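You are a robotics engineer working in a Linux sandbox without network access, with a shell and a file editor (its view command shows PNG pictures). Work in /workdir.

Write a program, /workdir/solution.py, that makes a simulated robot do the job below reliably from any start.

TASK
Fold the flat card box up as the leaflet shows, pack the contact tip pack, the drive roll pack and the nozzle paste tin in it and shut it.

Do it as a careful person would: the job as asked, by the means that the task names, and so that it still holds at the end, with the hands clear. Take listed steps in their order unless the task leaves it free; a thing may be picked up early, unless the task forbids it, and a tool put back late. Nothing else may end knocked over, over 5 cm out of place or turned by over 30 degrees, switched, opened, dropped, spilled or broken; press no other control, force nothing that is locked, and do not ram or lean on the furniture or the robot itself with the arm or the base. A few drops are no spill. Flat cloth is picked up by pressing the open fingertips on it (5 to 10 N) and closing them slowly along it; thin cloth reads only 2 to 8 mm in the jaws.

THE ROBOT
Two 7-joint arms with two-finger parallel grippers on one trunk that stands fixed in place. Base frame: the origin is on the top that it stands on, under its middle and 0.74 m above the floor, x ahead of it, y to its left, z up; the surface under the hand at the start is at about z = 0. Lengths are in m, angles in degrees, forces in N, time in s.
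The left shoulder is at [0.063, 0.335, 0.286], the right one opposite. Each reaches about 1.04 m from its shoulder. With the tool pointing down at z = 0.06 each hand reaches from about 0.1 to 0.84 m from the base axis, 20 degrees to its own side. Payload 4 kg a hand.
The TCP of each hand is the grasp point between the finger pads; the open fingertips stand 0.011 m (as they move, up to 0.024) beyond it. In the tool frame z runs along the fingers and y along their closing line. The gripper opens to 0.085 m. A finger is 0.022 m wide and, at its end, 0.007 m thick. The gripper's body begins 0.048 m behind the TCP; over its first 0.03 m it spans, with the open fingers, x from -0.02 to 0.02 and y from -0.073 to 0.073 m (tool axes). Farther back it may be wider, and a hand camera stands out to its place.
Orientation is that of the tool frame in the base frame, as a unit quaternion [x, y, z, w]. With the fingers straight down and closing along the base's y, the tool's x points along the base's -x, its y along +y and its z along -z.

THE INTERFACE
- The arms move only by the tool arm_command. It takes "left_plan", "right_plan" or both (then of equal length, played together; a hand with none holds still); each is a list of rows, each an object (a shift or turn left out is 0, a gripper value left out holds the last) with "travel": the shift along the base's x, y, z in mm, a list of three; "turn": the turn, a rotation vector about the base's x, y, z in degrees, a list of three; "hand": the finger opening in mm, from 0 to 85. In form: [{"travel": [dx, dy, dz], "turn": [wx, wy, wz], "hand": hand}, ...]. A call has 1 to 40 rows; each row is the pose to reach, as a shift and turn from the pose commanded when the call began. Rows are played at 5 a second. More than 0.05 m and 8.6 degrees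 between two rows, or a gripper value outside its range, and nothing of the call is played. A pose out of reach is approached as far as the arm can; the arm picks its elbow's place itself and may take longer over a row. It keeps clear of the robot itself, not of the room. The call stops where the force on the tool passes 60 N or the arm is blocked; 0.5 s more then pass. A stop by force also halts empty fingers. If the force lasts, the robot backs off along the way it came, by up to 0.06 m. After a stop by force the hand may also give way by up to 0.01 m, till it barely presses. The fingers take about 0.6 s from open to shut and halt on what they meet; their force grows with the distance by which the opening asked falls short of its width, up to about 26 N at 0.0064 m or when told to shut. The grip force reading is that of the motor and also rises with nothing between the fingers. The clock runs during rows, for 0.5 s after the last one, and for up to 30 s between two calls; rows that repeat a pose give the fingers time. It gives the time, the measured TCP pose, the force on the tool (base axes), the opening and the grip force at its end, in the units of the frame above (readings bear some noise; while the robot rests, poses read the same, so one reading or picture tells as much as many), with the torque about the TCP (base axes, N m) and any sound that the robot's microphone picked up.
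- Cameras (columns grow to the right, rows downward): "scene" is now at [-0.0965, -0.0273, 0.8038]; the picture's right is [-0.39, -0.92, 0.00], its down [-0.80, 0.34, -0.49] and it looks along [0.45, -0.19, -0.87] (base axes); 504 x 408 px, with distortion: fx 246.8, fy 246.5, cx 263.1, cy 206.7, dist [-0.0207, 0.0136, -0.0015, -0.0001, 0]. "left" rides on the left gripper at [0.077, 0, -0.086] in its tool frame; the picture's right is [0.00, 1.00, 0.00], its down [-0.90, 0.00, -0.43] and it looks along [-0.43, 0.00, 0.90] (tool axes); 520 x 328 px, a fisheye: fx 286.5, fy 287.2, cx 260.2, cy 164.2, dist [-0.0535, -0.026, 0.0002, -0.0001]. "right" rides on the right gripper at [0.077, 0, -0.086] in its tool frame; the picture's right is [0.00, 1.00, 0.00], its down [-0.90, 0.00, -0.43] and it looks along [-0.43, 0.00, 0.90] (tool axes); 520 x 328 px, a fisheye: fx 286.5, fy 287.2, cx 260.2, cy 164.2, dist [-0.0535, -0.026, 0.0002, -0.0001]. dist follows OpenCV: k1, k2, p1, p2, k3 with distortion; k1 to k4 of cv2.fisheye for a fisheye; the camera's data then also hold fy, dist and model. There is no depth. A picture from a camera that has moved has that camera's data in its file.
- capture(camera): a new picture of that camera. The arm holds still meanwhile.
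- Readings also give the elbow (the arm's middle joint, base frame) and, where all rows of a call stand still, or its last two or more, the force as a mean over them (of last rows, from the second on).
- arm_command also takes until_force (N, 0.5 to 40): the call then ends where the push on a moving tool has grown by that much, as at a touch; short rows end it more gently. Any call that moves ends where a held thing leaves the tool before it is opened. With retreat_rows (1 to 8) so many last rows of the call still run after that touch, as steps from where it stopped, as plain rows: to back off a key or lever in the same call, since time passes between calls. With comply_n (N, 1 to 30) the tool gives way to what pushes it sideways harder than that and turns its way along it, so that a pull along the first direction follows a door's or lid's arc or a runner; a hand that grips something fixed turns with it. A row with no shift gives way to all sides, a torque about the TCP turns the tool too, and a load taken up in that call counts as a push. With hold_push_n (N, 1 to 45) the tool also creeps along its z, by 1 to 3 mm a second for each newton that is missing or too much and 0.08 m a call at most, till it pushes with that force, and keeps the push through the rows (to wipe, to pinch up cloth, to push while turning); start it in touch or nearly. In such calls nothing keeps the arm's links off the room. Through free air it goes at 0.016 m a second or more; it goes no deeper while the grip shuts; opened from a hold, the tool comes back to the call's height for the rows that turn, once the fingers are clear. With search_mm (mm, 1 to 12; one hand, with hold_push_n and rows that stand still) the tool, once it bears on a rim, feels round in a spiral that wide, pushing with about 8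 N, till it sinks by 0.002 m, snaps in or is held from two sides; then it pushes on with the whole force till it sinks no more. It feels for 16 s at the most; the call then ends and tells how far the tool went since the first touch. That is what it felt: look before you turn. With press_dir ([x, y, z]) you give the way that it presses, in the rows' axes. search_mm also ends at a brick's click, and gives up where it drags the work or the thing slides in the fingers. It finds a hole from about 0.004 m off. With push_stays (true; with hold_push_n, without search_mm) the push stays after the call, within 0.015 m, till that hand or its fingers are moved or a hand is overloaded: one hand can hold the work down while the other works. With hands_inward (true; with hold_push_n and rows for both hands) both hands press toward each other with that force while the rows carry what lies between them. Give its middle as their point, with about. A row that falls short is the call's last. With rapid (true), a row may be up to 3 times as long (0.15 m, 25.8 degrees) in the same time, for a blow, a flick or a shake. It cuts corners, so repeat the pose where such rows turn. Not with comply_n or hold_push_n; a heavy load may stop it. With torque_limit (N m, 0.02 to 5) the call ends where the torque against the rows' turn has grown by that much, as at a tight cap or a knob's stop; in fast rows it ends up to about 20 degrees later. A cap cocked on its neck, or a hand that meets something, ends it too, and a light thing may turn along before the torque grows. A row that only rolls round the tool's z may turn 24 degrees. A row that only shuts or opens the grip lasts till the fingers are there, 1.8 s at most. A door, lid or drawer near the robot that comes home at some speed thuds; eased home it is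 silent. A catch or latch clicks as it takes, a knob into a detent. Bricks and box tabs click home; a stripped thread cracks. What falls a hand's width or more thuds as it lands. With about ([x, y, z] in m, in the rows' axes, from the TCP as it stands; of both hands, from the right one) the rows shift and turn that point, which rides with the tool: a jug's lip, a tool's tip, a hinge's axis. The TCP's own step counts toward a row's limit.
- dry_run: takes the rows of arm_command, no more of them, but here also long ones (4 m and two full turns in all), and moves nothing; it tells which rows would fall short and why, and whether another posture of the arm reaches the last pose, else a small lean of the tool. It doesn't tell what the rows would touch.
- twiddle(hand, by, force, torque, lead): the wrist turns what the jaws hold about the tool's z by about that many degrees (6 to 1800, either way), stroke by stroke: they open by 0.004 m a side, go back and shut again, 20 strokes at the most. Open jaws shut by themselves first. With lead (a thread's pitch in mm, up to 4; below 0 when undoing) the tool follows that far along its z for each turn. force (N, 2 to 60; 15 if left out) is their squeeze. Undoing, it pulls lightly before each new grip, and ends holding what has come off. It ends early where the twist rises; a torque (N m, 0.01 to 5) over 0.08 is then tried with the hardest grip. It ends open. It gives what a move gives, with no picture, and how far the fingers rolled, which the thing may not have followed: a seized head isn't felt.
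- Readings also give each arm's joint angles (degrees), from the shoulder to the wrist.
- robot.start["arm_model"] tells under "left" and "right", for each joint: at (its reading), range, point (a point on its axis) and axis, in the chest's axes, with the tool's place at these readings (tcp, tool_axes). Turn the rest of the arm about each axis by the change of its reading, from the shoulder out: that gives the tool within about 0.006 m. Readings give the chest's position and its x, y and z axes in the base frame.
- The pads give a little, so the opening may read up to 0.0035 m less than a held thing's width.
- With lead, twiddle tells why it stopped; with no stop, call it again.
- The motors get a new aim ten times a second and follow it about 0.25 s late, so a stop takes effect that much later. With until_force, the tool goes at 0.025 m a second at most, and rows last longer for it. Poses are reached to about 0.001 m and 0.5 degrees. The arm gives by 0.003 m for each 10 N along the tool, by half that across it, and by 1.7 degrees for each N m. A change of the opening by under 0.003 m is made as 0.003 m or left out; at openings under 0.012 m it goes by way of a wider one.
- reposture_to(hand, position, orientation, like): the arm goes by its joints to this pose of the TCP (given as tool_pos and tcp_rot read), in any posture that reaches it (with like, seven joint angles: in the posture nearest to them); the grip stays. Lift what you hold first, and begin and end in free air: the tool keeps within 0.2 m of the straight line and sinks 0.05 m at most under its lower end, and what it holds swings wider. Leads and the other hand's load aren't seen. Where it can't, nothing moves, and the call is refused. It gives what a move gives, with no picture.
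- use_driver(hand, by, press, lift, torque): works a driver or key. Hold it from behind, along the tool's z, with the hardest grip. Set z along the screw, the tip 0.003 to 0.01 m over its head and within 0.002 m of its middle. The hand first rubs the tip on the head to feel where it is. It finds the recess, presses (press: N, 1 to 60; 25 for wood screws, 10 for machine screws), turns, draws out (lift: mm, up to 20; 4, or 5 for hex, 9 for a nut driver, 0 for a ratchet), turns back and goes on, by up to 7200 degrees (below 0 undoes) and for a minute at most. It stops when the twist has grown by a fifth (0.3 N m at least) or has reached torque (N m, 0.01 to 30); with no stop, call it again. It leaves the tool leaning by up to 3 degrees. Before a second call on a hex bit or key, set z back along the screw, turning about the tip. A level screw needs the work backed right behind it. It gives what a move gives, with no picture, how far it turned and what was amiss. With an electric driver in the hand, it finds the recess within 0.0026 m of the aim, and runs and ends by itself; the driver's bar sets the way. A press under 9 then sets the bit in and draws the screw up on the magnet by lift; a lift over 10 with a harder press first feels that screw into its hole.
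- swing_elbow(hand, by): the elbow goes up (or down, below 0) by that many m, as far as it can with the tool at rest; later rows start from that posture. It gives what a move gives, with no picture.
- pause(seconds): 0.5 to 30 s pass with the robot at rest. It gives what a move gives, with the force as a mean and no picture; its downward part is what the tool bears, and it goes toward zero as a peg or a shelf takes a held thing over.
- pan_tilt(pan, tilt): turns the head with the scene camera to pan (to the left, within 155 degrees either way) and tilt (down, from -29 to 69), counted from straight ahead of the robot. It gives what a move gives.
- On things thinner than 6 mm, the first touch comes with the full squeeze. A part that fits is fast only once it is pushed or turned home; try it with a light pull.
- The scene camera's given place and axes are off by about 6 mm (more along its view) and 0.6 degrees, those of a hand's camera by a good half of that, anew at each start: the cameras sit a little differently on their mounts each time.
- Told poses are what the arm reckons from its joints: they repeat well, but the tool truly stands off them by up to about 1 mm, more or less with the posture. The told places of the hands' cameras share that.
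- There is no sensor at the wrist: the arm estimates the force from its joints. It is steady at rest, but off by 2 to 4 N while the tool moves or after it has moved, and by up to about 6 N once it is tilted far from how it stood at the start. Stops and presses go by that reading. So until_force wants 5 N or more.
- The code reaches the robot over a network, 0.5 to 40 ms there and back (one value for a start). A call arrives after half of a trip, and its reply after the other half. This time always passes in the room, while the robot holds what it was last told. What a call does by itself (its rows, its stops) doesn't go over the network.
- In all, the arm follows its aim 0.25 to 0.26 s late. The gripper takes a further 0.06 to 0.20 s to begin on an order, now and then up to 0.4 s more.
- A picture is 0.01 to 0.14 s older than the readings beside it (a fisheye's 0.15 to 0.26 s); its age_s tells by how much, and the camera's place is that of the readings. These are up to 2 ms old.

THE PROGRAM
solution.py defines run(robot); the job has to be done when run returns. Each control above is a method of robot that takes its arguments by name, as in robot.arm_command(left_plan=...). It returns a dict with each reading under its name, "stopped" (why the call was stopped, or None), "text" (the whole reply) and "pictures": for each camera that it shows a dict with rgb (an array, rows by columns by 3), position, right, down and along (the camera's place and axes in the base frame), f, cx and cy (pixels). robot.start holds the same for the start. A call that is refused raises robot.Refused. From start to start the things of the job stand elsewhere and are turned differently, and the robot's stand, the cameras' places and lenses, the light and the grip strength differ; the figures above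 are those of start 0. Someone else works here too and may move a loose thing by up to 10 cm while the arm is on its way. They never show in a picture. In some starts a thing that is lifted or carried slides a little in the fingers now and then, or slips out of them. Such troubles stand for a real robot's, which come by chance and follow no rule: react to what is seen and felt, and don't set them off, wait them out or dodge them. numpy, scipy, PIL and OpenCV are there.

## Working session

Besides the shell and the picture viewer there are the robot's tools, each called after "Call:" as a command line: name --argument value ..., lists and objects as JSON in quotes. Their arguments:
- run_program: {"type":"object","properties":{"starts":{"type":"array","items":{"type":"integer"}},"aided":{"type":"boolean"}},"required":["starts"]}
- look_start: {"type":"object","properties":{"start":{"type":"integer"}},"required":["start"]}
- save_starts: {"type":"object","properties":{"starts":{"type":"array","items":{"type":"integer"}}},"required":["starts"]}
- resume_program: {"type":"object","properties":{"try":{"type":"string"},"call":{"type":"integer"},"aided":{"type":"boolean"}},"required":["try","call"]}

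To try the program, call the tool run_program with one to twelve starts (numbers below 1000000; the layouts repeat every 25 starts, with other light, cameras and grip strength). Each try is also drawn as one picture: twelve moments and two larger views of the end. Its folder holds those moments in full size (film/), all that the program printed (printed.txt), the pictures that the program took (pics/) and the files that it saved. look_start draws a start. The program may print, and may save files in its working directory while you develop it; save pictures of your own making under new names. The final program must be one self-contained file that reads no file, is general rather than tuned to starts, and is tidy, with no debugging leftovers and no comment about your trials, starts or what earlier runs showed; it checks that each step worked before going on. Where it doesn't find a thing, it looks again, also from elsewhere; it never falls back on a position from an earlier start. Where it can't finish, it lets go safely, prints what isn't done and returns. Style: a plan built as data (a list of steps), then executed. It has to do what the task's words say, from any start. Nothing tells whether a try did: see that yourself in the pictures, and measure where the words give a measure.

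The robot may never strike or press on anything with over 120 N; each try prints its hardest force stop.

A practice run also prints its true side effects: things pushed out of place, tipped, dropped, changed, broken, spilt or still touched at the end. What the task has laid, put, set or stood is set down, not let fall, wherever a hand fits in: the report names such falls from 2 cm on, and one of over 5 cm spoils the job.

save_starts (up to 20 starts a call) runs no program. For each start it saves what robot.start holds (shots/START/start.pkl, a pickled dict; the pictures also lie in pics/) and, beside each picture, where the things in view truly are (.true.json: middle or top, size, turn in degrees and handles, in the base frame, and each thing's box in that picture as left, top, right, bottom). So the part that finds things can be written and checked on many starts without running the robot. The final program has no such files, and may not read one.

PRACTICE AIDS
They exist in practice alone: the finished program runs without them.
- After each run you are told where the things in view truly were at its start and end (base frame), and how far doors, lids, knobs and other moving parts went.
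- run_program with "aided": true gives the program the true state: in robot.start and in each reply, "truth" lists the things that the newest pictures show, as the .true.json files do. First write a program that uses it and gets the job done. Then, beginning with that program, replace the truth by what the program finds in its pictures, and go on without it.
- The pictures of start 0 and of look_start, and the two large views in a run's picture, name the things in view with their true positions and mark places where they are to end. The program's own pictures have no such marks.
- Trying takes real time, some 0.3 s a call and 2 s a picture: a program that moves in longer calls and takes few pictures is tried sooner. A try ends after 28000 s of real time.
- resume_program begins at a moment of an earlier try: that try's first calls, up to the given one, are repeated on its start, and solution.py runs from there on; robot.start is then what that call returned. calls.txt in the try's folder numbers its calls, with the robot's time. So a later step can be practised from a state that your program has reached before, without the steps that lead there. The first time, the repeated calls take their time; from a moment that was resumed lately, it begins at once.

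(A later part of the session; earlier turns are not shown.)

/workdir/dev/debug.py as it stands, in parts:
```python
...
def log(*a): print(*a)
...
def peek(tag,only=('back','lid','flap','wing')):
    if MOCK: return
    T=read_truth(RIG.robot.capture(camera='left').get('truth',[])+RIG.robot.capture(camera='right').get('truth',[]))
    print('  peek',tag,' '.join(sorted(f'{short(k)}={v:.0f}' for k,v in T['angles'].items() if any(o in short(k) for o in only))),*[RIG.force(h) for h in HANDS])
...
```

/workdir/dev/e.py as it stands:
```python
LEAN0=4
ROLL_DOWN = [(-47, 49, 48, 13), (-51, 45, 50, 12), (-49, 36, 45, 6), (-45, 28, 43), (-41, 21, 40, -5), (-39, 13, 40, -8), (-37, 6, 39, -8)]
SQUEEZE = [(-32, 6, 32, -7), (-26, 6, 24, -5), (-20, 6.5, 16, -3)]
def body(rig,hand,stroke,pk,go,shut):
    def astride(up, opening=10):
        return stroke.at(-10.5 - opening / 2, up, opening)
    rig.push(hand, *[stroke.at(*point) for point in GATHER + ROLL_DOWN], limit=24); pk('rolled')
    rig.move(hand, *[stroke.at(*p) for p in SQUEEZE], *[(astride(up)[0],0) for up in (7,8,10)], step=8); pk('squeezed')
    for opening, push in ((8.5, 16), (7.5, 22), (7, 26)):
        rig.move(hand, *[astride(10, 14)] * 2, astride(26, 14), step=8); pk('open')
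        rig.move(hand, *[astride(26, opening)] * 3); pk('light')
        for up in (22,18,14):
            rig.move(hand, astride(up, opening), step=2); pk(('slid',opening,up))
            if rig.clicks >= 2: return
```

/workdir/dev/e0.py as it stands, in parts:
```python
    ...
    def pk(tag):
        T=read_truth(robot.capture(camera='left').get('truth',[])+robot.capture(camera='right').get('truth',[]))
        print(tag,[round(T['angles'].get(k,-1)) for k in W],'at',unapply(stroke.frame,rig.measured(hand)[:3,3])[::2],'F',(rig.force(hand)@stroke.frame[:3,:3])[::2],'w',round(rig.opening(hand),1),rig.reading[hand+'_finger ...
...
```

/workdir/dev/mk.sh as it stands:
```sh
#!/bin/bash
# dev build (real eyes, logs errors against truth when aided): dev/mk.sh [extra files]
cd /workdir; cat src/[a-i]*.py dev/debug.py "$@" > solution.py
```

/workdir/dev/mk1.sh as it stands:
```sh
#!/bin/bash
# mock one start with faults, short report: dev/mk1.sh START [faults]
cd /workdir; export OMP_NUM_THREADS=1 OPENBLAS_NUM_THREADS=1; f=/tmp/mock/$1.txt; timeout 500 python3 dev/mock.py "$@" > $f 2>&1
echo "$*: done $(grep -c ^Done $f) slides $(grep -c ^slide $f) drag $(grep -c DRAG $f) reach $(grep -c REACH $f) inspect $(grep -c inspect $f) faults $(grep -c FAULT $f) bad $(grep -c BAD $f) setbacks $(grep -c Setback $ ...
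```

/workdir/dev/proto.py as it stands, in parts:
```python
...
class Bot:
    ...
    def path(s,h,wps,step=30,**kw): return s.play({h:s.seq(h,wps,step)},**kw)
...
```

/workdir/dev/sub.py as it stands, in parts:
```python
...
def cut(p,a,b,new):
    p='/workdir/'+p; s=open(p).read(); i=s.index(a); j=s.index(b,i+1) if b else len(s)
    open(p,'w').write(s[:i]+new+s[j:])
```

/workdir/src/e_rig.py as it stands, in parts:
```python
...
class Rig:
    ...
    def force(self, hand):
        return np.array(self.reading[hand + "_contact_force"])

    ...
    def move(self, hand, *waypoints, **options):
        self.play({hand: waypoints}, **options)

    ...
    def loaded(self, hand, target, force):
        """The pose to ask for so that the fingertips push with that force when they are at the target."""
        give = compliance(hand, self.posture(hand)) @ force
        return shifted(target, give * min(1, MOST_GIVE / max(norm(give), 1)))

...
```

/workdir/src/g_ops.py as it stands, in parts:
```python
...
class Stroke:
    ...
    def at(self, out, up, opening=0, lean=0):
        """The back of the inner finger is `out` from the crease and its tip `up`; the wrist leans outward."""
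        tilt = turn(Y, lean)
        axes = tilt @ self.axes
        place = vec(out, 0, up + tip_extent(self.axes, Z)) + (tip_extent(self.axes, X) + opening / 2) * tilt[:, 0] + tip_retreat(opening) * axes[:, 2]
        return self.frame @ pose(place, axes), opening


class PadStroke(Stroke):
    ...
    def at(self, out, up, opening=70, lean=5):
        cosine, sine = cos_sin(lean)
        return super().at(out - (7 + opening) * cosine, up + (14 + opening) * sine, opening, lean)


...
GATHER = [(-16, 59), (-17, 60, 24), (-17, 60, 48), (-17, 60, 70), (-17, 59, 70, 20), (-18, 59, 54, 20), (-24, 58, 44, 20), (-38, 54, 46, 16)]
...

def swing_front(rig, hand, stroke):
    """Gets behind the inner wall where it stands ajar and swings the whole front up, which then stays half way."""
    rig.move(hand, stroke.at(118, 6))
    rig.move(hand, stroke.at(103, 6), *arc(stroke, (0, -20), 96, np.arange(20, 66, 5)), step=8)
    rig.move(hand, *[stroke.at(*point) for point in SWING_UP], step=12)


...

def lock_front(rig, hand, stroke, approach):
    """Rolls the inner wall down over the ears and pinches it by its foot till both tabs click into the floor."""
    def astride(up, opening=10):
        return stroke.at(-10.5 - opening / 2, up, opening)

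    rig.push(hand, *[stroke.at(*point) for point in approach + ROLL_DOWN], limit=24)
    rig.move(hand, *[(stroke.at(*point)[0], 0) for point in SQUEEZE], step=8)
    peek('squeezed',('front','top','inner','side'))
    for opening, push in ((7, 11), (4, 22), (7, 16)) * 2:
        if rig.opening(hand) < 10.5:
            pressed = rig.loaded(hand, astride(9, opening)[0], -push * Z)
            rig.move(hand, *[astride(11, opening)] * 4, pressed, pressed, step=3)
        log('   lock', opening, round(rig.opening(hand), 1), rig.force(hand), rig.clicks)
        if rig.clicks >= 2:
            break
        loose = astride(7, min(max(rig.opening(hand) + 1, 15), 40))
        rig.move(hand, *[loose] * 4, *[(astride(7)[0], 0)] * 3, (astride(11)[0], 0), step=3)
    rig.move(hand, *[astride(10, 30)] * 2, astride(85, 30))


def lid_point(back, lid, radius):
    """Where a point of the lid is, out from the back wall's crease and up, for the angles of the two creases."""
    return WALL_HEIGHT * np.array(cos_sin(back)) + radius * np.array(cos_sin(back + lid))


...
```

Call:
resume_program --try "084_start106" --call 327 --aided true

```text
start 106: the program ran to its end; ended at 561 s after 56 calls; force stops 0; side effects: spares box is still touched; spares box front is still touched; spares box inner is still touched; picture: runs/091_start106/film.png
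truly, at the start (base frame, m): flat card box middle [0.294, -0.431, 0.002], turned 17.0 degrees; contact tip pack middle [0.444, -0.634, 0.009], turned -123.0 degrees; flat card box inside top [0.294, -0.43, 0.003], turned 17.0 degrees; drive roll pack middle [0.516, -0.5, 0.009], turned -87.0 degrees; nozzle paste tin middle [0.558, -0.682, 0.01], turned -128.0 degrees; leaflet middle [0.455, -0.09, 0.133], turned -63.0 degrees; flat card box inner wall middle [0.342, -0.587, 0.002], turned to -0.0 degrees (shut 90.0, open 0.0); flat card box wall top middle [0.333, -0.559, 0.002], turned to -0.0 degrees (shut 90.0, open 0.0); flat card box front wall middle [0.325, -0.53, 0.002], turned to -0.0 degrees (shut 90.0, open 0.0); flat card box right front ear middle [0.432, -0.496, 0.002], turned to -0.0 degrees (shut 90.0, open 0.0); flat card box right lid wing middle [0.332, -0.206, 0.002], turned to 0.0 degrees (shut 90.0, open 0.0); flat card box lid flap middle [0.207, -0.15, 0.002], turned to 0.0 degrees (shut 90.0, open 0.0); flat card box left front ear middle [0.216, -0.563, 0.002], turned to -0.0 degrees (shut 90.0, open 0.0); flat card box right side middle [0.402, -0.398, 0.002], turned to -0.0 degrees (shut 90.0, open 0.0); flat card box lid middle [0.235, -0.239, 0.002], turned to 0.0 degrees (shut 90.0, open 0.0); flat card box right back ear middle [0.372, -0.3, 0.002], turned to 0.0 degrees (shut 90.0, open 0.0)
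truly, at the end (base frame, m): flat card box middle [0.246, -0.407, 0.001], turned 143.0 degrees; contact tip pack middle [0.444, -0.634, 0.009], turned -123.0 degrees; flat card box inside top [0.245, -0.408, 0.003], turned 143.0 degrees; drive roll pack middle [0.516, -0.5, 0.009], turned -87.0 degrees; nozzle paste tin middle [0.558, -0.682, 0.01], turned -128.0 degrees; flat card box wall top middle [0.29, -0.347, 0.055], turned to 80.9 degrees (shut 90.0, open 0.0); flat card box inner wall middle [0.285, -0.355, 0.03], turned to 86.1 degrees (shut 90.0, open 0.0); flat card box front wall middle [0.292, -0.345, 0.028], turned to 89.0 degrees (shut 90.0, open 0.0); flat card box back wall middle [0.184, -0.489, 0.002], turned to 0.3 degrees (shut 90.0, open 0.0); flat card box left back ear middle [0.248, -0.498, 0.027], turned to 92.0 degrees (shut 90.0, open 0.0); flat card box right back ear middle [0.157, -0.43, 0.028], turned to 91.7 degrees (shut 90.0, open 0.0); flat card box right side middle [0.177, -0.355, 0.028], turned to 90.5 degrees (shut 90.0, open 0.0); flat card box left front ear middle [0.335, -0.382, 0.027], turned to 89.6 degrees (shut 90.0, open 0.0); flat card box left side middle [0.315, -0.458, 0.028], turned to 91.3 degrees (shut 90.0, open 0.0); flat card box lid middle [0.125, -0.568, 0.001], turned to -0.6 degrees (shut 90.0, open 0.0); flat card box left lid wing middle [0.205, -0.632, 0.001], turned to 0.2 degrees (shut 90.0, open 0.0)
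truly, parts that move: flat card box inner wall turns from 90 (shut) to 0 (open) degrees: -0 at the start, -0 to 86.1 on the way, 86.1 at the end; flat card box wall top turns from 90 (shut) to 0 (open) degrees: -0 at the start, -0 to 98.5 on the way, 80.9 at the end; flat card box front wall turns from 90 (shut) to 0 (open) degrees: -0 at the start, -0 to 90.5 on the way, 89 at the end; flat card box right front ear turns from 90 (shut) to 0 (open) degrees: -0 at the start, -0 to 92 on the way, 91.7 at the end; flat card box right lid wing turns from 90 (shut) to 0 (open) degrees: 0 at the start, 0 to 0 on the way, 0 at the end; flat card box lid flap turns from 90 (shut) to 0 (open) degrees: 0 at the start, 0 to 0 on the way, 0 at the end; flat card box left front ear turns from 90 (shut) to 0 (open) degrees: -0 at the start, -0 to 92.2 on the way, 89.6 at the end; flat card box right side turns from 90 (shut) to 0 (open) degrees: -0 at the start, -0 to 90.5 on the way, 90.5 at the end
aim from /workdir/runs/084_start106/contact.txt left
aim from /workdir/runs/084_start106/contact.txt right
start [89, 76, 14] at [-7.3 59.3] F [ 2.7 29.5] w 0.0 19.4 0
rolled [90, 98, 58] at [-12.8  19.2] F [-1.7  9.4] w 45.2 5.8 0
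squeezed [90, 98, 60] at [-13.3  24.9] F [-9.2  9.9] w 38.4 14.6 0
open [89, 97, 63] at [-6.6 30.6] F [-3.4 -0.6] w 18.4 12.4 0
light [89, 95, 65] at [-6.3 30.6] F [-3.4 -1.3] w 18.4 29.5 0
('slid', 8.5, 22) [89, 95, 66] at [-6.4 30.6] F [-0.9  4.7] w 18.0 29.6 0
('slid', 8.5, 18) [89, 95, 66] at [-6.4 30.6] F [ 2.3 10.7] w 18.0 29.7 0
('slid', 8.5, 14) [89, 94, 66] at [-6.4 30.6] F [ 2.8 14.2] w 18.0 29.7 0
open [89, 94, 67] at [-6.4 28.7] F [-5.5 -3.2] w 18.7 11.9 0
light [89, 90, 73] at [-5.9 29.2] F [-3.4 -1.7] w 17.7 29.2 0
('slid', 7.5, 22) [89, 89, 74] at [-5.7 29.2] F [-2.   3.8] w 17.7 29.6 0
('slid', 7.5, 18) [89, 89, 74] at [-5.7 29.3] F [-0.2  9.4] w 17.7 29.8 0
('slid', 7.5, 14) [89, 89, 75] at [-5.7 29.3] F [ 1.3 14. ] w 17.7 29.6 0
open [89, 88, 75] at [-5.8 27.6] F [-5.1 -4.3] w 18.0 11.4 0
light [89, 82, 84] at [-5.3 28. ] F [-2.8 -3. ] w 16.3 30.2 0
('slid', 7, 22) [89, 82, 85] at [-5.2 28. ] F [-1.3  2.3] w 16.3 30.1 0
('slid', 7, 18) [89, 82, 85] at [-5.2 28. ] F [0.5 7.8] w 16.0 29.9 0
('slid', 7, 14) [89, 81, 86] at [-5.2 28.1] F [ 2.  12.4] w 16.0 30.1 0
```

Call:
resume_program --try "079_start116" --call 294 --aided true

```text
start 116: the program ran to its end; ended at 485 s after 20 calls; force stops 0; side effects: spares box is still touched; spares box front is still touched; spares box inner is still touched; picture: runs/092_start116/film.png
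truly, at the start (base frame, m): flat card box middle [0.12, -0.17, 0.002], turned -163.0 degrees; contact tip pack middle [0.213, 0.136, 0.009], turned -141.0 degrees; flat card box inside top [0.121, -0.172, 0.003], turned -163.0 degrees; drive roll pack middle [0.135, 0.139, 0.009], turned -85.0 degrees; nozzle paste tin middle [0.174, 0.324, 0.01], turned -31.0 degrees; flat card box left side middle [0.229, -0.138, 0.002], turned to -0.0 degrees (shut 90.0, open 0.0); flat card box left front ear middle [0.199, -0.04, 0.002], turned to -0.0 degrees (shut 90.0, open 0.0); flat card box left back ear middle [0.258, -0.236, 0.002], turned to 0.0 degrees (shut 90.0, open 0.0); flat card box left lid wing middle [0.277, -0.337, 0.002], turned to 0.0 degrees (shut 90.0, open 0.0); flat card box front wall middle [0.09, -0.071, 0.002], turned to -0.0 degrees (shut 90.0, open 0.0); flat card box back wall middle [0.15, -0.269, 0.002], turned to -0.0 degrees (shut 90.0, open 0.0); flat card box wall top middle [0.082, -0.043, 0.002], turned to -0.0 degrees (shut 90.0, open 0.0)
truly, at the end (base frame, m): flat card box middle [0.239, -0.184, 0.001], turned -164.0 degrees; contact tip pack middle [0.213, 0.136, 0.009], turned -141.0 degrees; flat card box inside top [0.24, -0.185, 0.003], turned -164.0 degrees; drive roll pack middle [0.135, 0.139, 0.009], turned -85.0 degrees; nozzle paste tin middle [0.174, 0.324, 0.01], turned -31.0 degrees; flat card box wall top middle [0.219, -0.114, 0.055], turned to 81.2 degrees (shut 90.0, open 0.0); flat card box inner wall middle [0.22, -0.116, 0.029], turned to 99.2 degrees (shut 90.0, open 0.0); flat card box front wall middle [0.218, -0.11, 0.028], turned to 90.1 degrees (shut 90.0, open 0.0); flat card box back wall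 middle [0.268, -0.283, 0.002], turned to 0.4 degrees (shut 90.0, open 0.0); flat card box left front ear middle [0.273, -0.097, 0.027], turned to 89.7 degrees (shut 90.0, open 0.0); flat card box left back ear middle [0.314, -0.237, 0.027], turned to 91.8 degrees (shut 90.0, open 0.0); flat card box right back ear middle [0.205, -0.269, 0.027], turned to 91.9 degrees (shut 90.0, open 0.0); flat card box left side middle [0.322, -0.16, 0.028], turned to 91.1 degrees (shut 90.0, open 0.0); flat card box right side middle [0.157, -0.208, 0.028], turned to 91.1 degrees (shut 90.0, open 0.0); flat card box lid middle [0.295, -0.377, 0.002], turned to -0.3 degrees (shut 90.0, open 0.0); flat card box left lid wing middle [0.395, -0.351, 0.002], turned to 0.0 degrees (shut 90.0, open 0.0)
truly, parts that move: flat card box left side turns from 90 (shut) to 0 (open) degrees: -0 at the start, -0 to 91.1 on the way, 91.1 at the end; flat card box left front ear turns from 90 (shut) to 0 (open) degrees: -0 at the start, -0 to 92.3 on the way, 89.7 at the end; flat card box left back ear turns from 90 (shut) to 0 (open) degrees: 0 at the start, 0 to 91.8 on the way, 91.8 at the end; flat card box left lid wing turns from 90 (shut) to 0 (open) degrees: 0 at the start, 0 to 0 on the way, 0 at the end; flat card box front wall turns from 90 (shut) to 0 (open) degrees: -0 at the start, -0 to 90.5 on the way, 90.1 at the end; flat card box back wall turns from 90 (shut) to 0 (open) degrees: -0 at the start, -0 to 0.4 on the way, 0.4 at the end; flat card box wall top turns from 90 (shut) to 0 (open) degrees: -0 at the start, -0 to 98.5 on the way, 81.2 at the end; flat card box inner wall turns from 90 (shut) to 0 (open) degrees: 6.7 at the start, 6.7 to 109 on the way, 99.2 at the end
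aim from /workdir/runs/079_start116/contact.txt left
aim from /workdir/runs/079_start116/contact.txt right
start [89, 97, 7] at [-7.7 58.3] F [-1.8 18.3] w 0.0 10.1 0
rolled [90, 98, 52] at [-12.   14.3] F [-3.4  1.5] w 40.3 0.7 0
squeezed [90, 71, 109] at [-2.3 15.4] F [-1.9  0.8] w 9.6 14.1 0
   ! 481.6 heard: click, click
open [90, 80, 99] at [-4.  31.1] F [-2.  -1.4] w 14.4 0.0 2
light [90, 81, 99] at [-2.2 30.6] F [ 0.9 -0.1] w 9.6 19.2 2
('slid', 8.5, 22) [90, 81, 99] at [-2.4 30.6] F [3.  7.7] w 9.6 19.9 2
```

```bash
cd /workdir && ls runs/091_start106 runs/091_start106/pics | head -60; grep -n "" runs/084_start106/log.txt | sed -n 1,200p | grep -n -i -E "front|lock|squeez|iron" | head -30
```

```text
runs/091_start106:
calls.txt
contact.txt
film
film.png
log.txt
pics
printed.txt
solution.py

runs/091_start106/pics:
372_right.json
372_right.png
373_left.json
373_left.png
374_right.json
374_right.png
375_scene.json
375_scene.png
376_left.json
376_left.png
377_right.json
377_right.png
379_left.json
379_left.png
380_right.json
380_right.png
382_left.json
382_left.png
383_right.json
383_right.png
385_left.json
385_left.png
386_right.json
386_right.png
388_left.json
388_left.png
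389_right.json
389_right.png
391_left.json
391_left.png
392_right.json
392_right.png
394_left.json
394_left.png
395_right.json
395_right.png
397_left.json
397_left.png
398_right.json
398_right.png
400_left.json
400_left.png
401_right.json
401_right.png
403_left.json
403_left.png
404_right.json
404_right.png
406_left.json
39:39:choice fold the right front ear in 0.64 left [ 140.5 -115.3   16.3] [-0.3  0.4 -0.9] hold [-50.  -45.    5.3] [ 0.2 -0.  -1. ]
42:42:Done: fold the right front ear in 405.8 cpu 28
46:46:choice fold the left front ear in 0.7 right [-140.5 -115.3   12. ] [ 0.3  0.  -1. ] hold [25.   0.   7.8] [-0.3  0.3 -0.9]
49:49:Done: fold the left front ear in 464.9 cpu 32
50:50:choice roll the front wall over the ears and lock it 0.59 left [  15. -202.    3.] [-0.2  0.  -1. ] hold [ 0.  45.   7.5] [-0.  -0.6 -0.8]
53:53:  look 30 t502 1x1 m0.98 sd0.9 err [ 0.1 -0.1] -0.2 front 3(-0) c76 top 0(28)! c50 inner 33(7)! c45
54:54:  peek ironed Lside=92 Rside=90 front=89 inner=14 top=76 [ 5.2 -0.6 29.5] [-1.8  0.1 36.8]
55:55:  peek squeezed Lside=91 Rside=90 front=90 inner=59 top=98 [ -1.7 -10.1  10.4] [-1.6  0.1 37. ]
56:56:   lock 7 40.1 [ -1.7 -10.1  10.4] 0
57:57:   lock 4 20.4 [-2.4  0.8  9.6] 0
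58:58:   lock 7 9.2 [ 3.3  2.9 19.2] 0
59:59:   lock 7 9.2 [ 3.  -0.4  6.2] 0
61:61:   lock 4 9.2 [ 3.6  1.7 13.7] 2
62:62:  look 31 t569 1x1 m0.97 sd1.0 err [ 0.2 -0.4] -0.1 front 90(90) c201 top 82(80) c7 inner 100(99) c36 Lbear 99(92)
63:63:Done: roll the front wall over the ears and lock it 568.6 cpu 36
```

View /workdir/runs/091_start106/film.png

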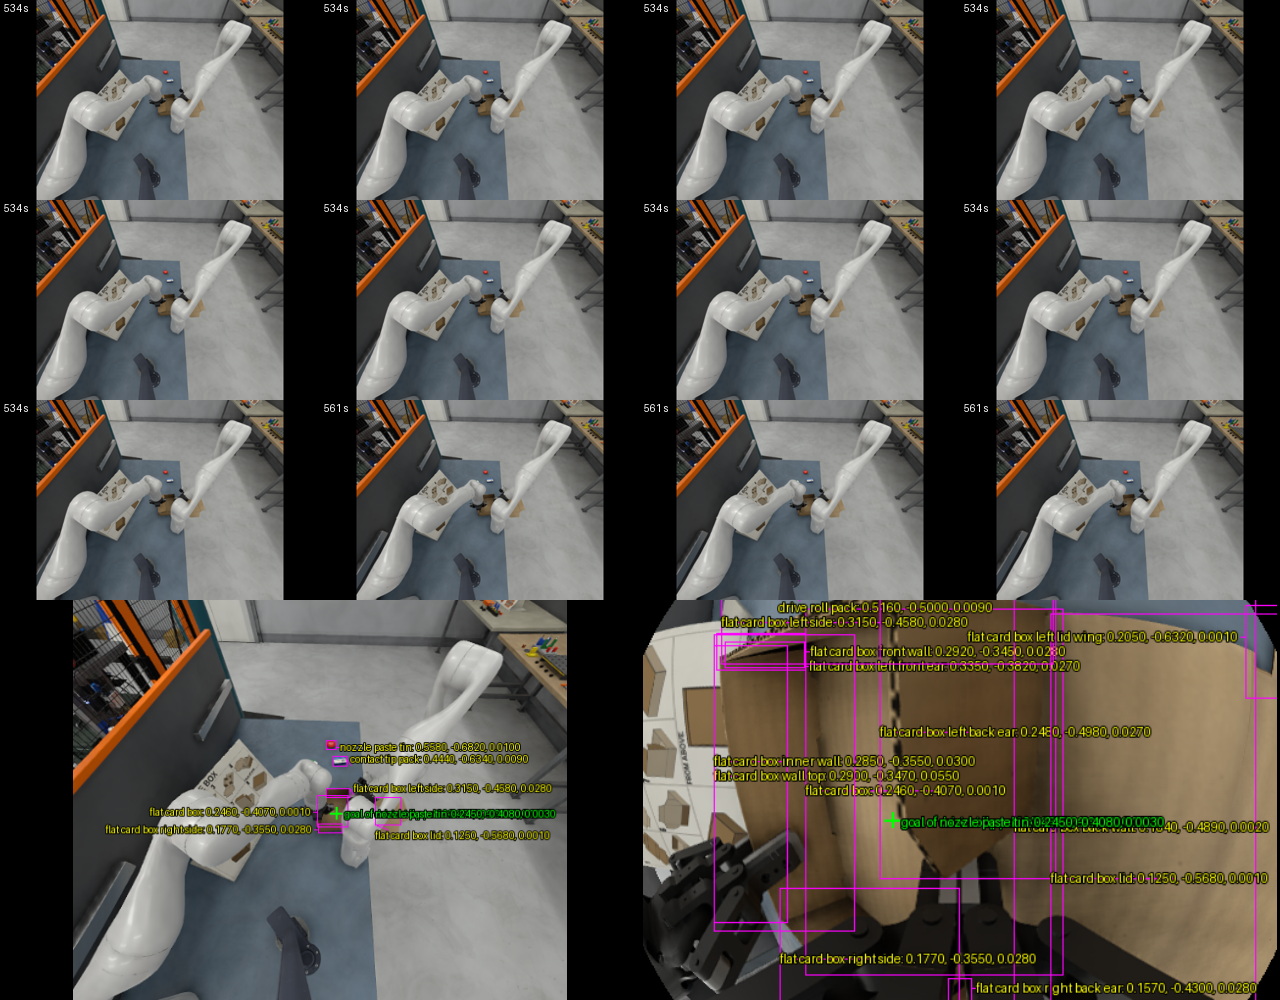

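```bash
cd /workdir && python3 - <<'E'
import cv2,numpy as np
p='runs/091_start106/pics/'
ims=[cv2.imread(p+n+'.png') for n in ('379_left','380_right','382_left','383_right')]
ims=[cv2.resize(i,None,fx=1.4,fy=1.4,interpolation=cv2.INTER_CUBIC) for i in ims]
cv2.imwrite('pics/v.png',np.vstack([np.hstack(ims[:2]),np.hstack(ims[2:])]))
E
grep -n "class RollFront" -A42 src/i_steps.py
```

```text
88:class RollFront(Fold):
89-    result = {"front": 89.5, "top": 81.5, "inner": 97.5}
90-    accepted = {"front": (84, 96)}
91-
92-    def __str__(self):
93-        return "roll the front wall over the ears and lock it"
94-
95-    def make_job(self, shape):
96-        states = [{**shape, "front": front, "top": top, "inner": top} for front, top in ((0, 6), (12, 15), (45, 10), (90, 0), (90, 25), (90, 45), (90, 70))]
97-        keys = [(60, 70), (-20, 85), (68, 24, 24), (0, 58, 24), (-5, 20, -13), (-3, 85)]
98-        return Job(lifting_ways("front", -INNER_EDGE - WALL_Y, (0, -15, 15), keys, 50),
99-                   holding_ways((-25, 0, 25), (0, 25, 45), states), states)
100-
101-    def act(self, cell, choice, work):
102-        front, top, inner = [cell.scene.angles.get(name, 0) for name in self.result]
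103-        curled = front >= 32 and top + inner > 80
104-        if front < 32:
105-            self.set_ajar(cell, choice, list(self.result), -INNER_EDGE - WALL_Y - 55, 55, 84, 30)
106-            swing_front(cell.rig, work.hand, Stroke(work, cell.scene.box))
107-        if not curled:
108-            iron_top(cell.rig, work.hand, Stroke(work, cell.scene.box))
109-        lock_front(cell.rig, work.hand, Stroke(work, cell.scene.box), CATCH if curled else GATHER)
110-
111-    def is_done(self, cell):
112-        if cell.rig.clicks < 2:
113-            cell.inspect(self.result)
114-        elif super().is_done(cell):
115-            cell.eyes.lock({**dict.fromkeys(cell.shape, 90), **self.result})
116-            return True
117-        return False
118-
119-
120-class CreaseBack(Fold):
121-    result = {"back": 6, "lid": 9, "flap": 42}
122-    accepted = {"flap": (20, 75)}
123-    raised = False
124-
125-    def __str__(self):
126-        return "fold the back wall up and lay the lid back"
127-
128-    def make_job(self, shape):
129-        creases = ((0, 0), (14, 56), (52, 39), (90, 22), (55, 18))
130-        states = [{**shape, "back": back, "lid": lid, "flap": 90 - back - lid} for back, lid in creases + ((7, 9), (0, 26), (30, 15))]
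```

View /workdir/pics/v.png

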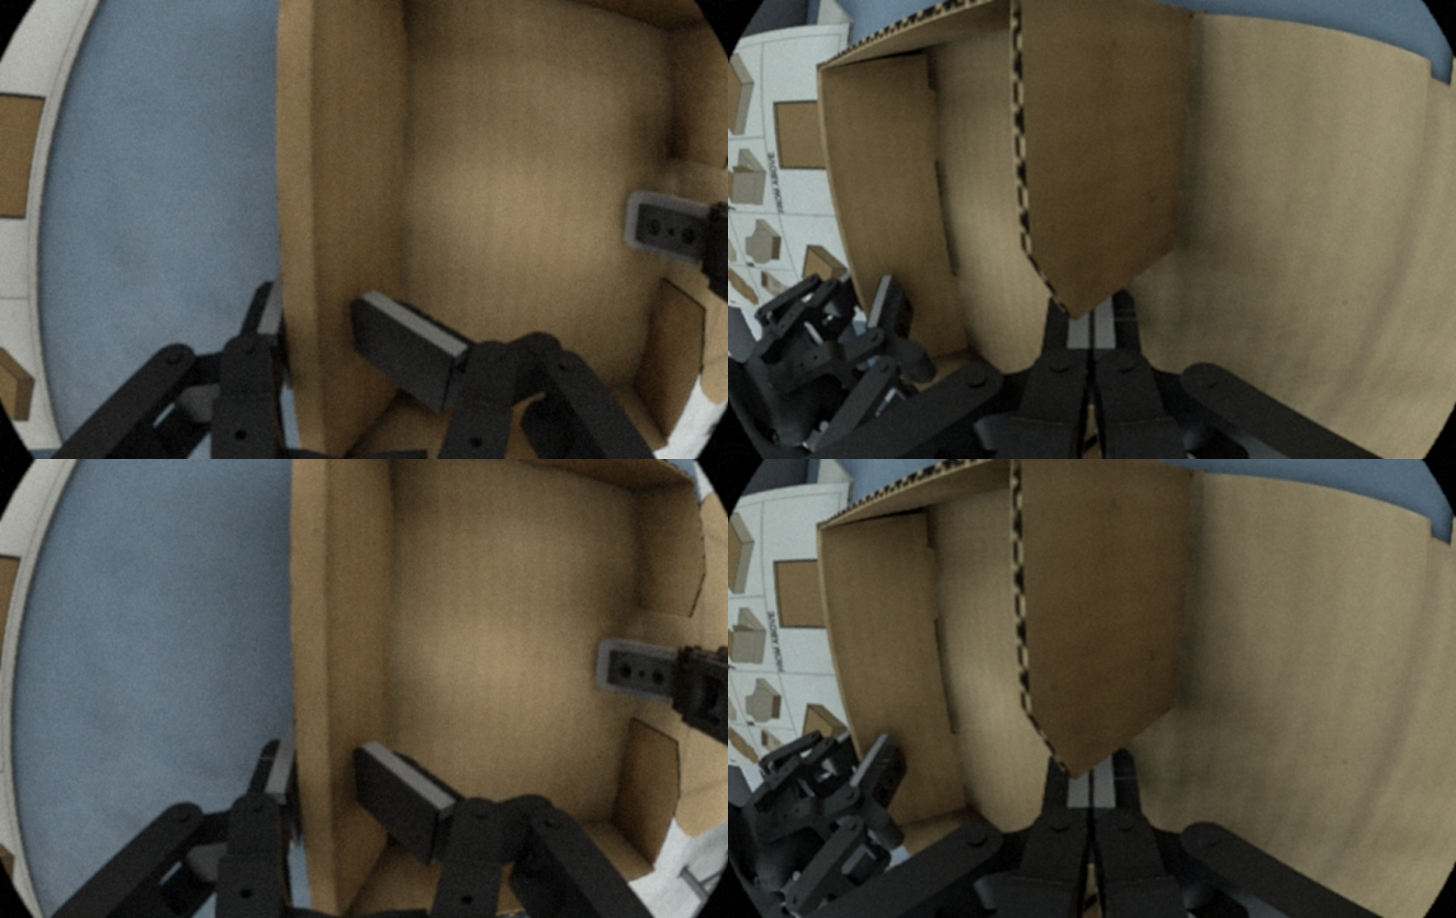

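```bash
cd /workdir && python3 - <<'E'
import sys; sys.path.insert(0,'dev')
from sub import sub,cut
cut('src/g_ops.py','ROLL_DOWN = [','def swing_front','''ROLL_DOWN = [(-47, 49, 48, 13), (-51, 45, 50, 12), (-49, 36, 45, 6), (-45, 28, 43), (-41, 21, 40, -5), (-39, 13, 40, -8), (-37, 6, 39, -8)]
SQUEEZE = [(-32, 6, 32, -7), (-26, 6, 24, -5), (-20, 6.5, 16, -3)]


''')
cut('src/g_ops.py','def lock_front','def lid_point','''def lock_front(rig, hand, stroke, approach):
    """Rolls the inner wall down over the ears, pinches it home by its foot and presses it down till both tabs click into the floor."""
    def astride(up, opening=10):
        return stroke.at(-10.5 - opening / 2, up, opening)

    pinch = [(astride(up)[0], 0) for up in (7, 7, 8, 10)]
    rig.push(hand, *[stroke.at(*point) for point in approach + ROLL_DOWN], limit=24)
    rig.move(hand, *[stroke.at(*point) for point in SQUEEZE], *pinch, step=8)
    peek('squeezed',('front','top','inner','side'))
    for opening, push in ((8.5, 10), (7.5, 16), (7, 22), (8.5, 16)) * 2:
        if rig.opening(hand) < 10.5:
            rig.move(hand, *[astride(10, 14)] * 2, astride(26, 14), *[astride(26, opening)] * 3, step=8)
            rig.move(hand, *[rig.loaded(hand, astride(26, opening)[0], -push * Z)] * 2, step=2)
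        else:
            rig.move(hand, *[astride(7, np.clip(rig.opening(hand) + 1, 15, 40))] * 4, *pinch, step=3)
        log('   lock', opening, round(rig.opening(hand), 1), rig.force(hand), rig.clicks)
        if rig.clicks >= 2:
            break
    rig.move(hand, *[astride(22, 30)] * 2, astride(85, 30))


''')
open('dev/e.py','w').write('''LEAN0=4
def body(rig,hand,stroke,pk,go,shut):
    lock_front(rig,hand,stroke,GATHER); pk('end')
''')
E
sed -n '/^ROLL_DOWN/,/^def swing_front/p;/^def lock_front/,/^def lid_point/p' src/g_ops.py; dev/mk.sh dev/e0.py dev/e.py
for s in 121 123 110 113; do echo $s; grep -n "pause" runs/084_start$s/calls.txt | head -12; grep -E "peek ironed|Done: fold the (left|right) front ear" runs/084_start$s/log.txt; done; grep -n -i "click" dev/mock.py
```

```text
ROLL_DOWN = [(-47, 49, 48, 13), (-51, 45, 50, 12), (-49, 36, 45, 6), (-45, 28, 43), (-41, 21, 40, -5), (-39, 13, 40, -8), (-37, 6, 39, -8)]
SQUEEZE = [(-32, 6, 32, -7), (-26, 6, 24, -5), (-20, 6.5, 16, -3)]


def swing_front(rig, hand, stroke):
def lock_front(rig, hand, stroke, approach):
    """Rolls the inner wall down over the ears, pinches it home by its foot and presses it down till both tabs click into the floor."""
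    def astride(up, opening=10):
        return stroke.at(-10.5 - opening / 2, up, opening)

    pinch = [(astride(up)[0], 0) for up in (7, 7, 8, 10)]
    rig.push(hand, *[stroke.at(*point) for point in approach + ROLL_DOWN], limit=24)
    rig.move(hand, *[stroke.at(*point) for point in SQUEEZE], *pinch, step=8)
    peek('squeezed',('front','top','inner','side'))
    for opening, push in ((8.5, 10), (7.5, 16), (7, 22), (8.5, 16)) * 2:
        if rig.opening(hand) < 10.5:
            rig.move(hand, *[astride(10, 14)] * 2, astride(26, 14), *[astride(26, opening)] * 3, step=8)
            rig.move(hand, *[rig.loaded(hand, astride(26, opening)[0], -push * Z)] * 2, step=2)
        else:
            rig.move(hand, *[astride(7, np.clip(rig.opening(hand) + 1, 15, 40))] * 4, *pinch, step=3)
        log('   lock', opening, round(rig.opening(hand), 1), rig.force(hand), rig.clicks)
        if rig.clicks >= 2:
            break
    rig.move(hand, *[astride(22, 30)] * 2, astride(85, 30))


def lid_point(back, lid, radius):
121
2:2 3.2 s pause
5:5 6.2 s pause
8:8 9.2 s pause
11:11 12.2 s pause
14:14 15.2 s pause
19:19 28.8 s pause
25:25 41.0 s pause
31:31 48.9 s pause
37:37 61.4 s pause
43:43 69.3 s pause
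46:46 72.2 s pause
49:49 75.2 s pause
Done: fold the left front ear in 277.1 cpu 26
Done: fold the right front ear in 402.4 cpu 35
  peek ironed Lside=91 Rside=92 front=90 inner=17 top=86 [-1.4  5.3 33.3] [-4.5 -3.1 30.8]
123
2:2 3.2 s pause
5:5 6.2 s pause
8:8 9.1 s pause
11:11 12.0 s pause
14:14 14.9 s pause
22:22 36.4 s pause
28:28 47.9 s pause
35:35 66.4 s pause
41:41 79.0 s pause
48:48 97.3 s pause
66:66 117.4 s pause
75:75 133.1 s pause
Done: fold the left front ear in 249.3 cpu 18
Done: fold the right front ear in 390.8 cpu 28
  peek ironed Lside=91 Rside=92 front=91 inner=16 top=84 [ 0.4  5.3 35.2] [-1.  -0.8 33.6]
110
2:2 3.0 s pause
5:5 6.0 s pause
8:8 8.9 s pause
11:11 11.9 s pause
14:14 14.8 s pause
23:23 38.9 s pause
29:29 50.3 s pause
36:36 69.1 s pause
42:42 81.7 s pause
48:48 90.3 s pause
51:51 93.3 s pause
54:54 96.2 s pause
Done: fold the right front ear in 366.8 cpu 24
Done: fold the left front ear in 428.0 cpu 29
  peek ironed Lside=92 Rside=90 front=90 inner=20 top=84 [ 1.2  1.6 28.4] [ 0.2 -1.4 28.7]
113
2:2 3.9 s pause
5:5 6.8 s pause
8:8 9.8 s pause
11:11 12.7 s pause
14:14 15.7 s pause
24:24 40.8 s pause
32:32 54.8 s pause
39:39 67.1 s pause
47:47 83.5 s pause
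55:55 100.6 s pause
73:73 120.6 s pause
83:83 137.0 s pause
Done: fold the left front ear in 299.9 cpu 22
Done: fold the right front ear in 343.4 cpu 24
  peek ironed Lside=92 Rside=91 front=90 inner=18 top=84 [ 1.1  1.7 26.8] [-0.1  0.2 29.5]
97:        return s.reply('heard: click, click' if 'click' in FLAGS and any(r.get('hand')==7 for h in HANDS for r in k.get(h+'_plan',[])) else '')
128:        FLAGS.update(['fold']+['flap']*(cls is CreaseBack and not fail)+['click']*(cls is RollFront and not fail))
```

Call:
resume_program --try "084_start106" --call 327 --aided true

```text
start 106: the program ran to its end; ended at 550 s after 14 calls; force stops 0; side effects: spares box is still touched; picture: runs/093_start106/film.png
truly, at the start (base frame, m): flat card box middle [0.294, -0.431, 0.002], turned 17.0 degrees; contact tip pack middle [0.444, -0.634, 0.009], turned -123.0 degrees; flat card box inside top [0.294, -0.43, 0.003], turned 17.0 degrees; drive roll pack middle [0.516, -0.5, 0.009], turned -87.0 degrees; nozzle paste tin middle [0.558, -0.682, 0.01], turned -128.0 degrees; leaflet middle [0.455, -0.09, 0.133], turned -63.0 degrees; flat card box inner wall middle [0.342, -0.587, 0.002], turned to -0.0 degrees (shut 90.0, open 0.0); flat card box wall top middle [0.333, -0.559, 0.002], turned to -0.0 degrees (shut 90.0, open 0.0); flat card box front wall middle [0.325, -0.53, 0.002], turned to -0.0 degrees (shut 90.0, open 0.0); flat card box right front ear middle [0.432, -0.496, 0.002], turned to -0.0 degrees (shut 90.0, open 0.0); flat card box right lid wing middle [0.332, -0.206, 0.002], turned to 0.0 degrees (shut 90.0, open 0.0); flat card box lid flap middle [0.207, -0.15, 0.002], turned to 0.0 degrees (shut 90.0, open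 0.0); flat card box left front ear middle [0.216, -0.563, 0.002], turned to -0.0 degrees (shut 90.0, open 0.0); flat card box right side middle [0.402, -0.398, 0.002], turned to -0.0 degrees (shut 90.0, open 0.0); flat card box lid middle [0.235, -0.239, 0.002], turned to 0.0 degrees (shut 90.0, open 0.0); flat card box right back ear middle [0.372, -0.3, 0.002], turned to 0.0 degrees (shut 90.0, open 0.0)
truly, at the end (base frame, m): flat card box middle [0.246, -0.407, 0.001], turned 143.0 degrees; contact tip pack middle [0.444, -0.634, 0.009], turned -123.0 degrees; flat card box inside top [0.245, -0.409, 0.003], turned 143.0 degrees; drive roll pack middle [0.516, -0.5, 0.009], turned -87.0 degrees; nozzle paste tin middle [0.558, -0.682, 0.01], turned -128.0 degrees; flat card box back wall middle [0.184, -0.49, 0.002], turned to 0.4 degrees (shut 90.0, open 0.0); flat card box left back ear middle [0.248, -0.499, 0.027], turned to 92.0 degrees (shut 90.0, open 0.0); flat card box right back ear middle [0.157, -0.431, 0.028], turned to 91.7 degrees (shut 90.0, open 0.0); flat card box wall top middle [0.29, -0.349, 0.055], turned to 80.2 degrees (shut 90.0, open 0.0); flat card box inner wall middle [0.288, -0.352, 0.03], turned to 98.9 degrees (shut 90.0, open 0.0); flat card box front wall middle [0.292, -0.346, 0.028], turned to 89.6 degrees (shut 90.0, open 0.0); flat card box left side middle [0.315, -0.459, 0.028], turned to 91.3 degrees (shut 90.0, open 0.0); flat card box right side middle [0.177, -0.355, 0.028], turned to 90.5 degrees (shut 90.0, open 0.0); flat card box left front ear middle [0.335, -0.383, 0.027], turned to 89.6 degrees (shut 90.0, open 0.0); flat card box lid middle [0.125, -0.568, 0.001], turned to -0.8 degrees (shut 90.0, open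 0.0); flat card box left lid wing middle [0.204, -0.632, 0.001], turned to 0.2 degrees (shut 90.0, open 0.0)
truly, parts that move: flat card box inner wall turns from 90 (shut) to 0 (open) degrees: -0 at the start, -0 to 105.1 on the way, 98.9 at the end; flat card box wall top turns from 90 (shut) to 0 (open) degrees: -0 at the start, -0 to 98.4 on the way, 80.2 at the end; flat card box front wall turns from 90 (shut) to 0 (open) degrees: -0 at the start, -0 to 90.5 on the way, 89.6 at the end; flat card box right front ear turns from 90 (shut) to 0 (open) degrees: -0 at the start, -0 to 92 on the way, 89.6 at the end; flat card box right lid wing turns from 90 (shut) to 0 (open) degrees: 0 at the start, 0 to 0 on the way, 0 at the end; flat card box lid flap turns from 90 (shut) to 0 (open) degrees: 0 at the start, 0 to 0 on the way, 0 at the end; flat card box left front ear turns from 90 (shut) to 0 (open) degrees: -0 at the start, -0 to 92.2 on the way, 89.6 at the end; flat card box right side turns from 90 (shut) to 0 (open) degrees: -0 at the start, -0 to 90.5 on the way, 90.5 at the end
aim from /workdir/runs/084_start106/contact.txt left
aim from /workdir/runs/084_start106/contact.txt right
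start [89, 76, 14] at [-7.3 59.3] F [ 2.7 29.5] w 0.0 19.4 0
  peek squeezed Lside=91 Rside=90 front=89 inner=63 top=97 [  0.  -11.4   8.2] [-1.6  0.6 36.9]
   lock 8.5 12.9 [-0.4  2.6  3.9] 0
   ! 548.8 heard: click, click
   lock 7.5 9.2 [ 4.4 -2.2 -7.4] 2
end [90, 80, 99] at [-3.9 87.6] F [-0.1 -1.5] w 30.3 0.1 2
```

```bash
cd /workdir && sed -i "s/r.get('hand')==7 for/r.get('hand')==8.5 for/" dev/mock.py && dev/mk.sh && cat dev/allmock.sh && export OMP_NUM_THREADS=1 OPENBLAS_NUM_THREADS=1 && time dev/allmock.sh "2 9" && tail -n 3 /tmp/mock/2.txt /tmp/mock/9.txt
```

```text
#!/bin/bash
# dev/allmock.sh "STARTS" [faults]
S=${1:-$(seq 0 24)}; shift; echo $S | tr ' ' '\n' | xargs -P2 -I{} /workdir/dev/mk1.sh {} "$@"
2: done 16 slides 6 drag 0 reach 0 inspect 1 faults 0 bad 0 setbacks 0 |  |  mock ok 629 calls 765 s; cpu 45 inside 3
9: done 16 slides 16 drag 1 reach 2 inspect 1 faults 0 bad 0 setbacks 0 |  |  mock ok 800 calls 953 s; cpu 61 inside 3
==> /tmp/mock/2.txt <==
  look 60 t753 1x1 m0.98 sd0.8 err [-0.1 -0.1] 0.0 back 91(90) c151 lid 90(92) c138 flap 87(86) c0?
Done: shut the lid and tuck it in 752.9 cpu 45
mock ok 629 calls 765 s; cpu 45 inside 3

==> /tmp/mock/9.txt <==
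Done: shut the lid and tuck it in 939.3 cpu 61
  stride left 948.1 [ 50.  -0. -29. 115.  48.  82. 106.] off [29.  0. 29.  0.  0.  0. -0.]
mock ok 800 calls 953 s; cpu 61 inside 3
real	1m1.607s
user	1m44.900s
sys	0m1.620s
```

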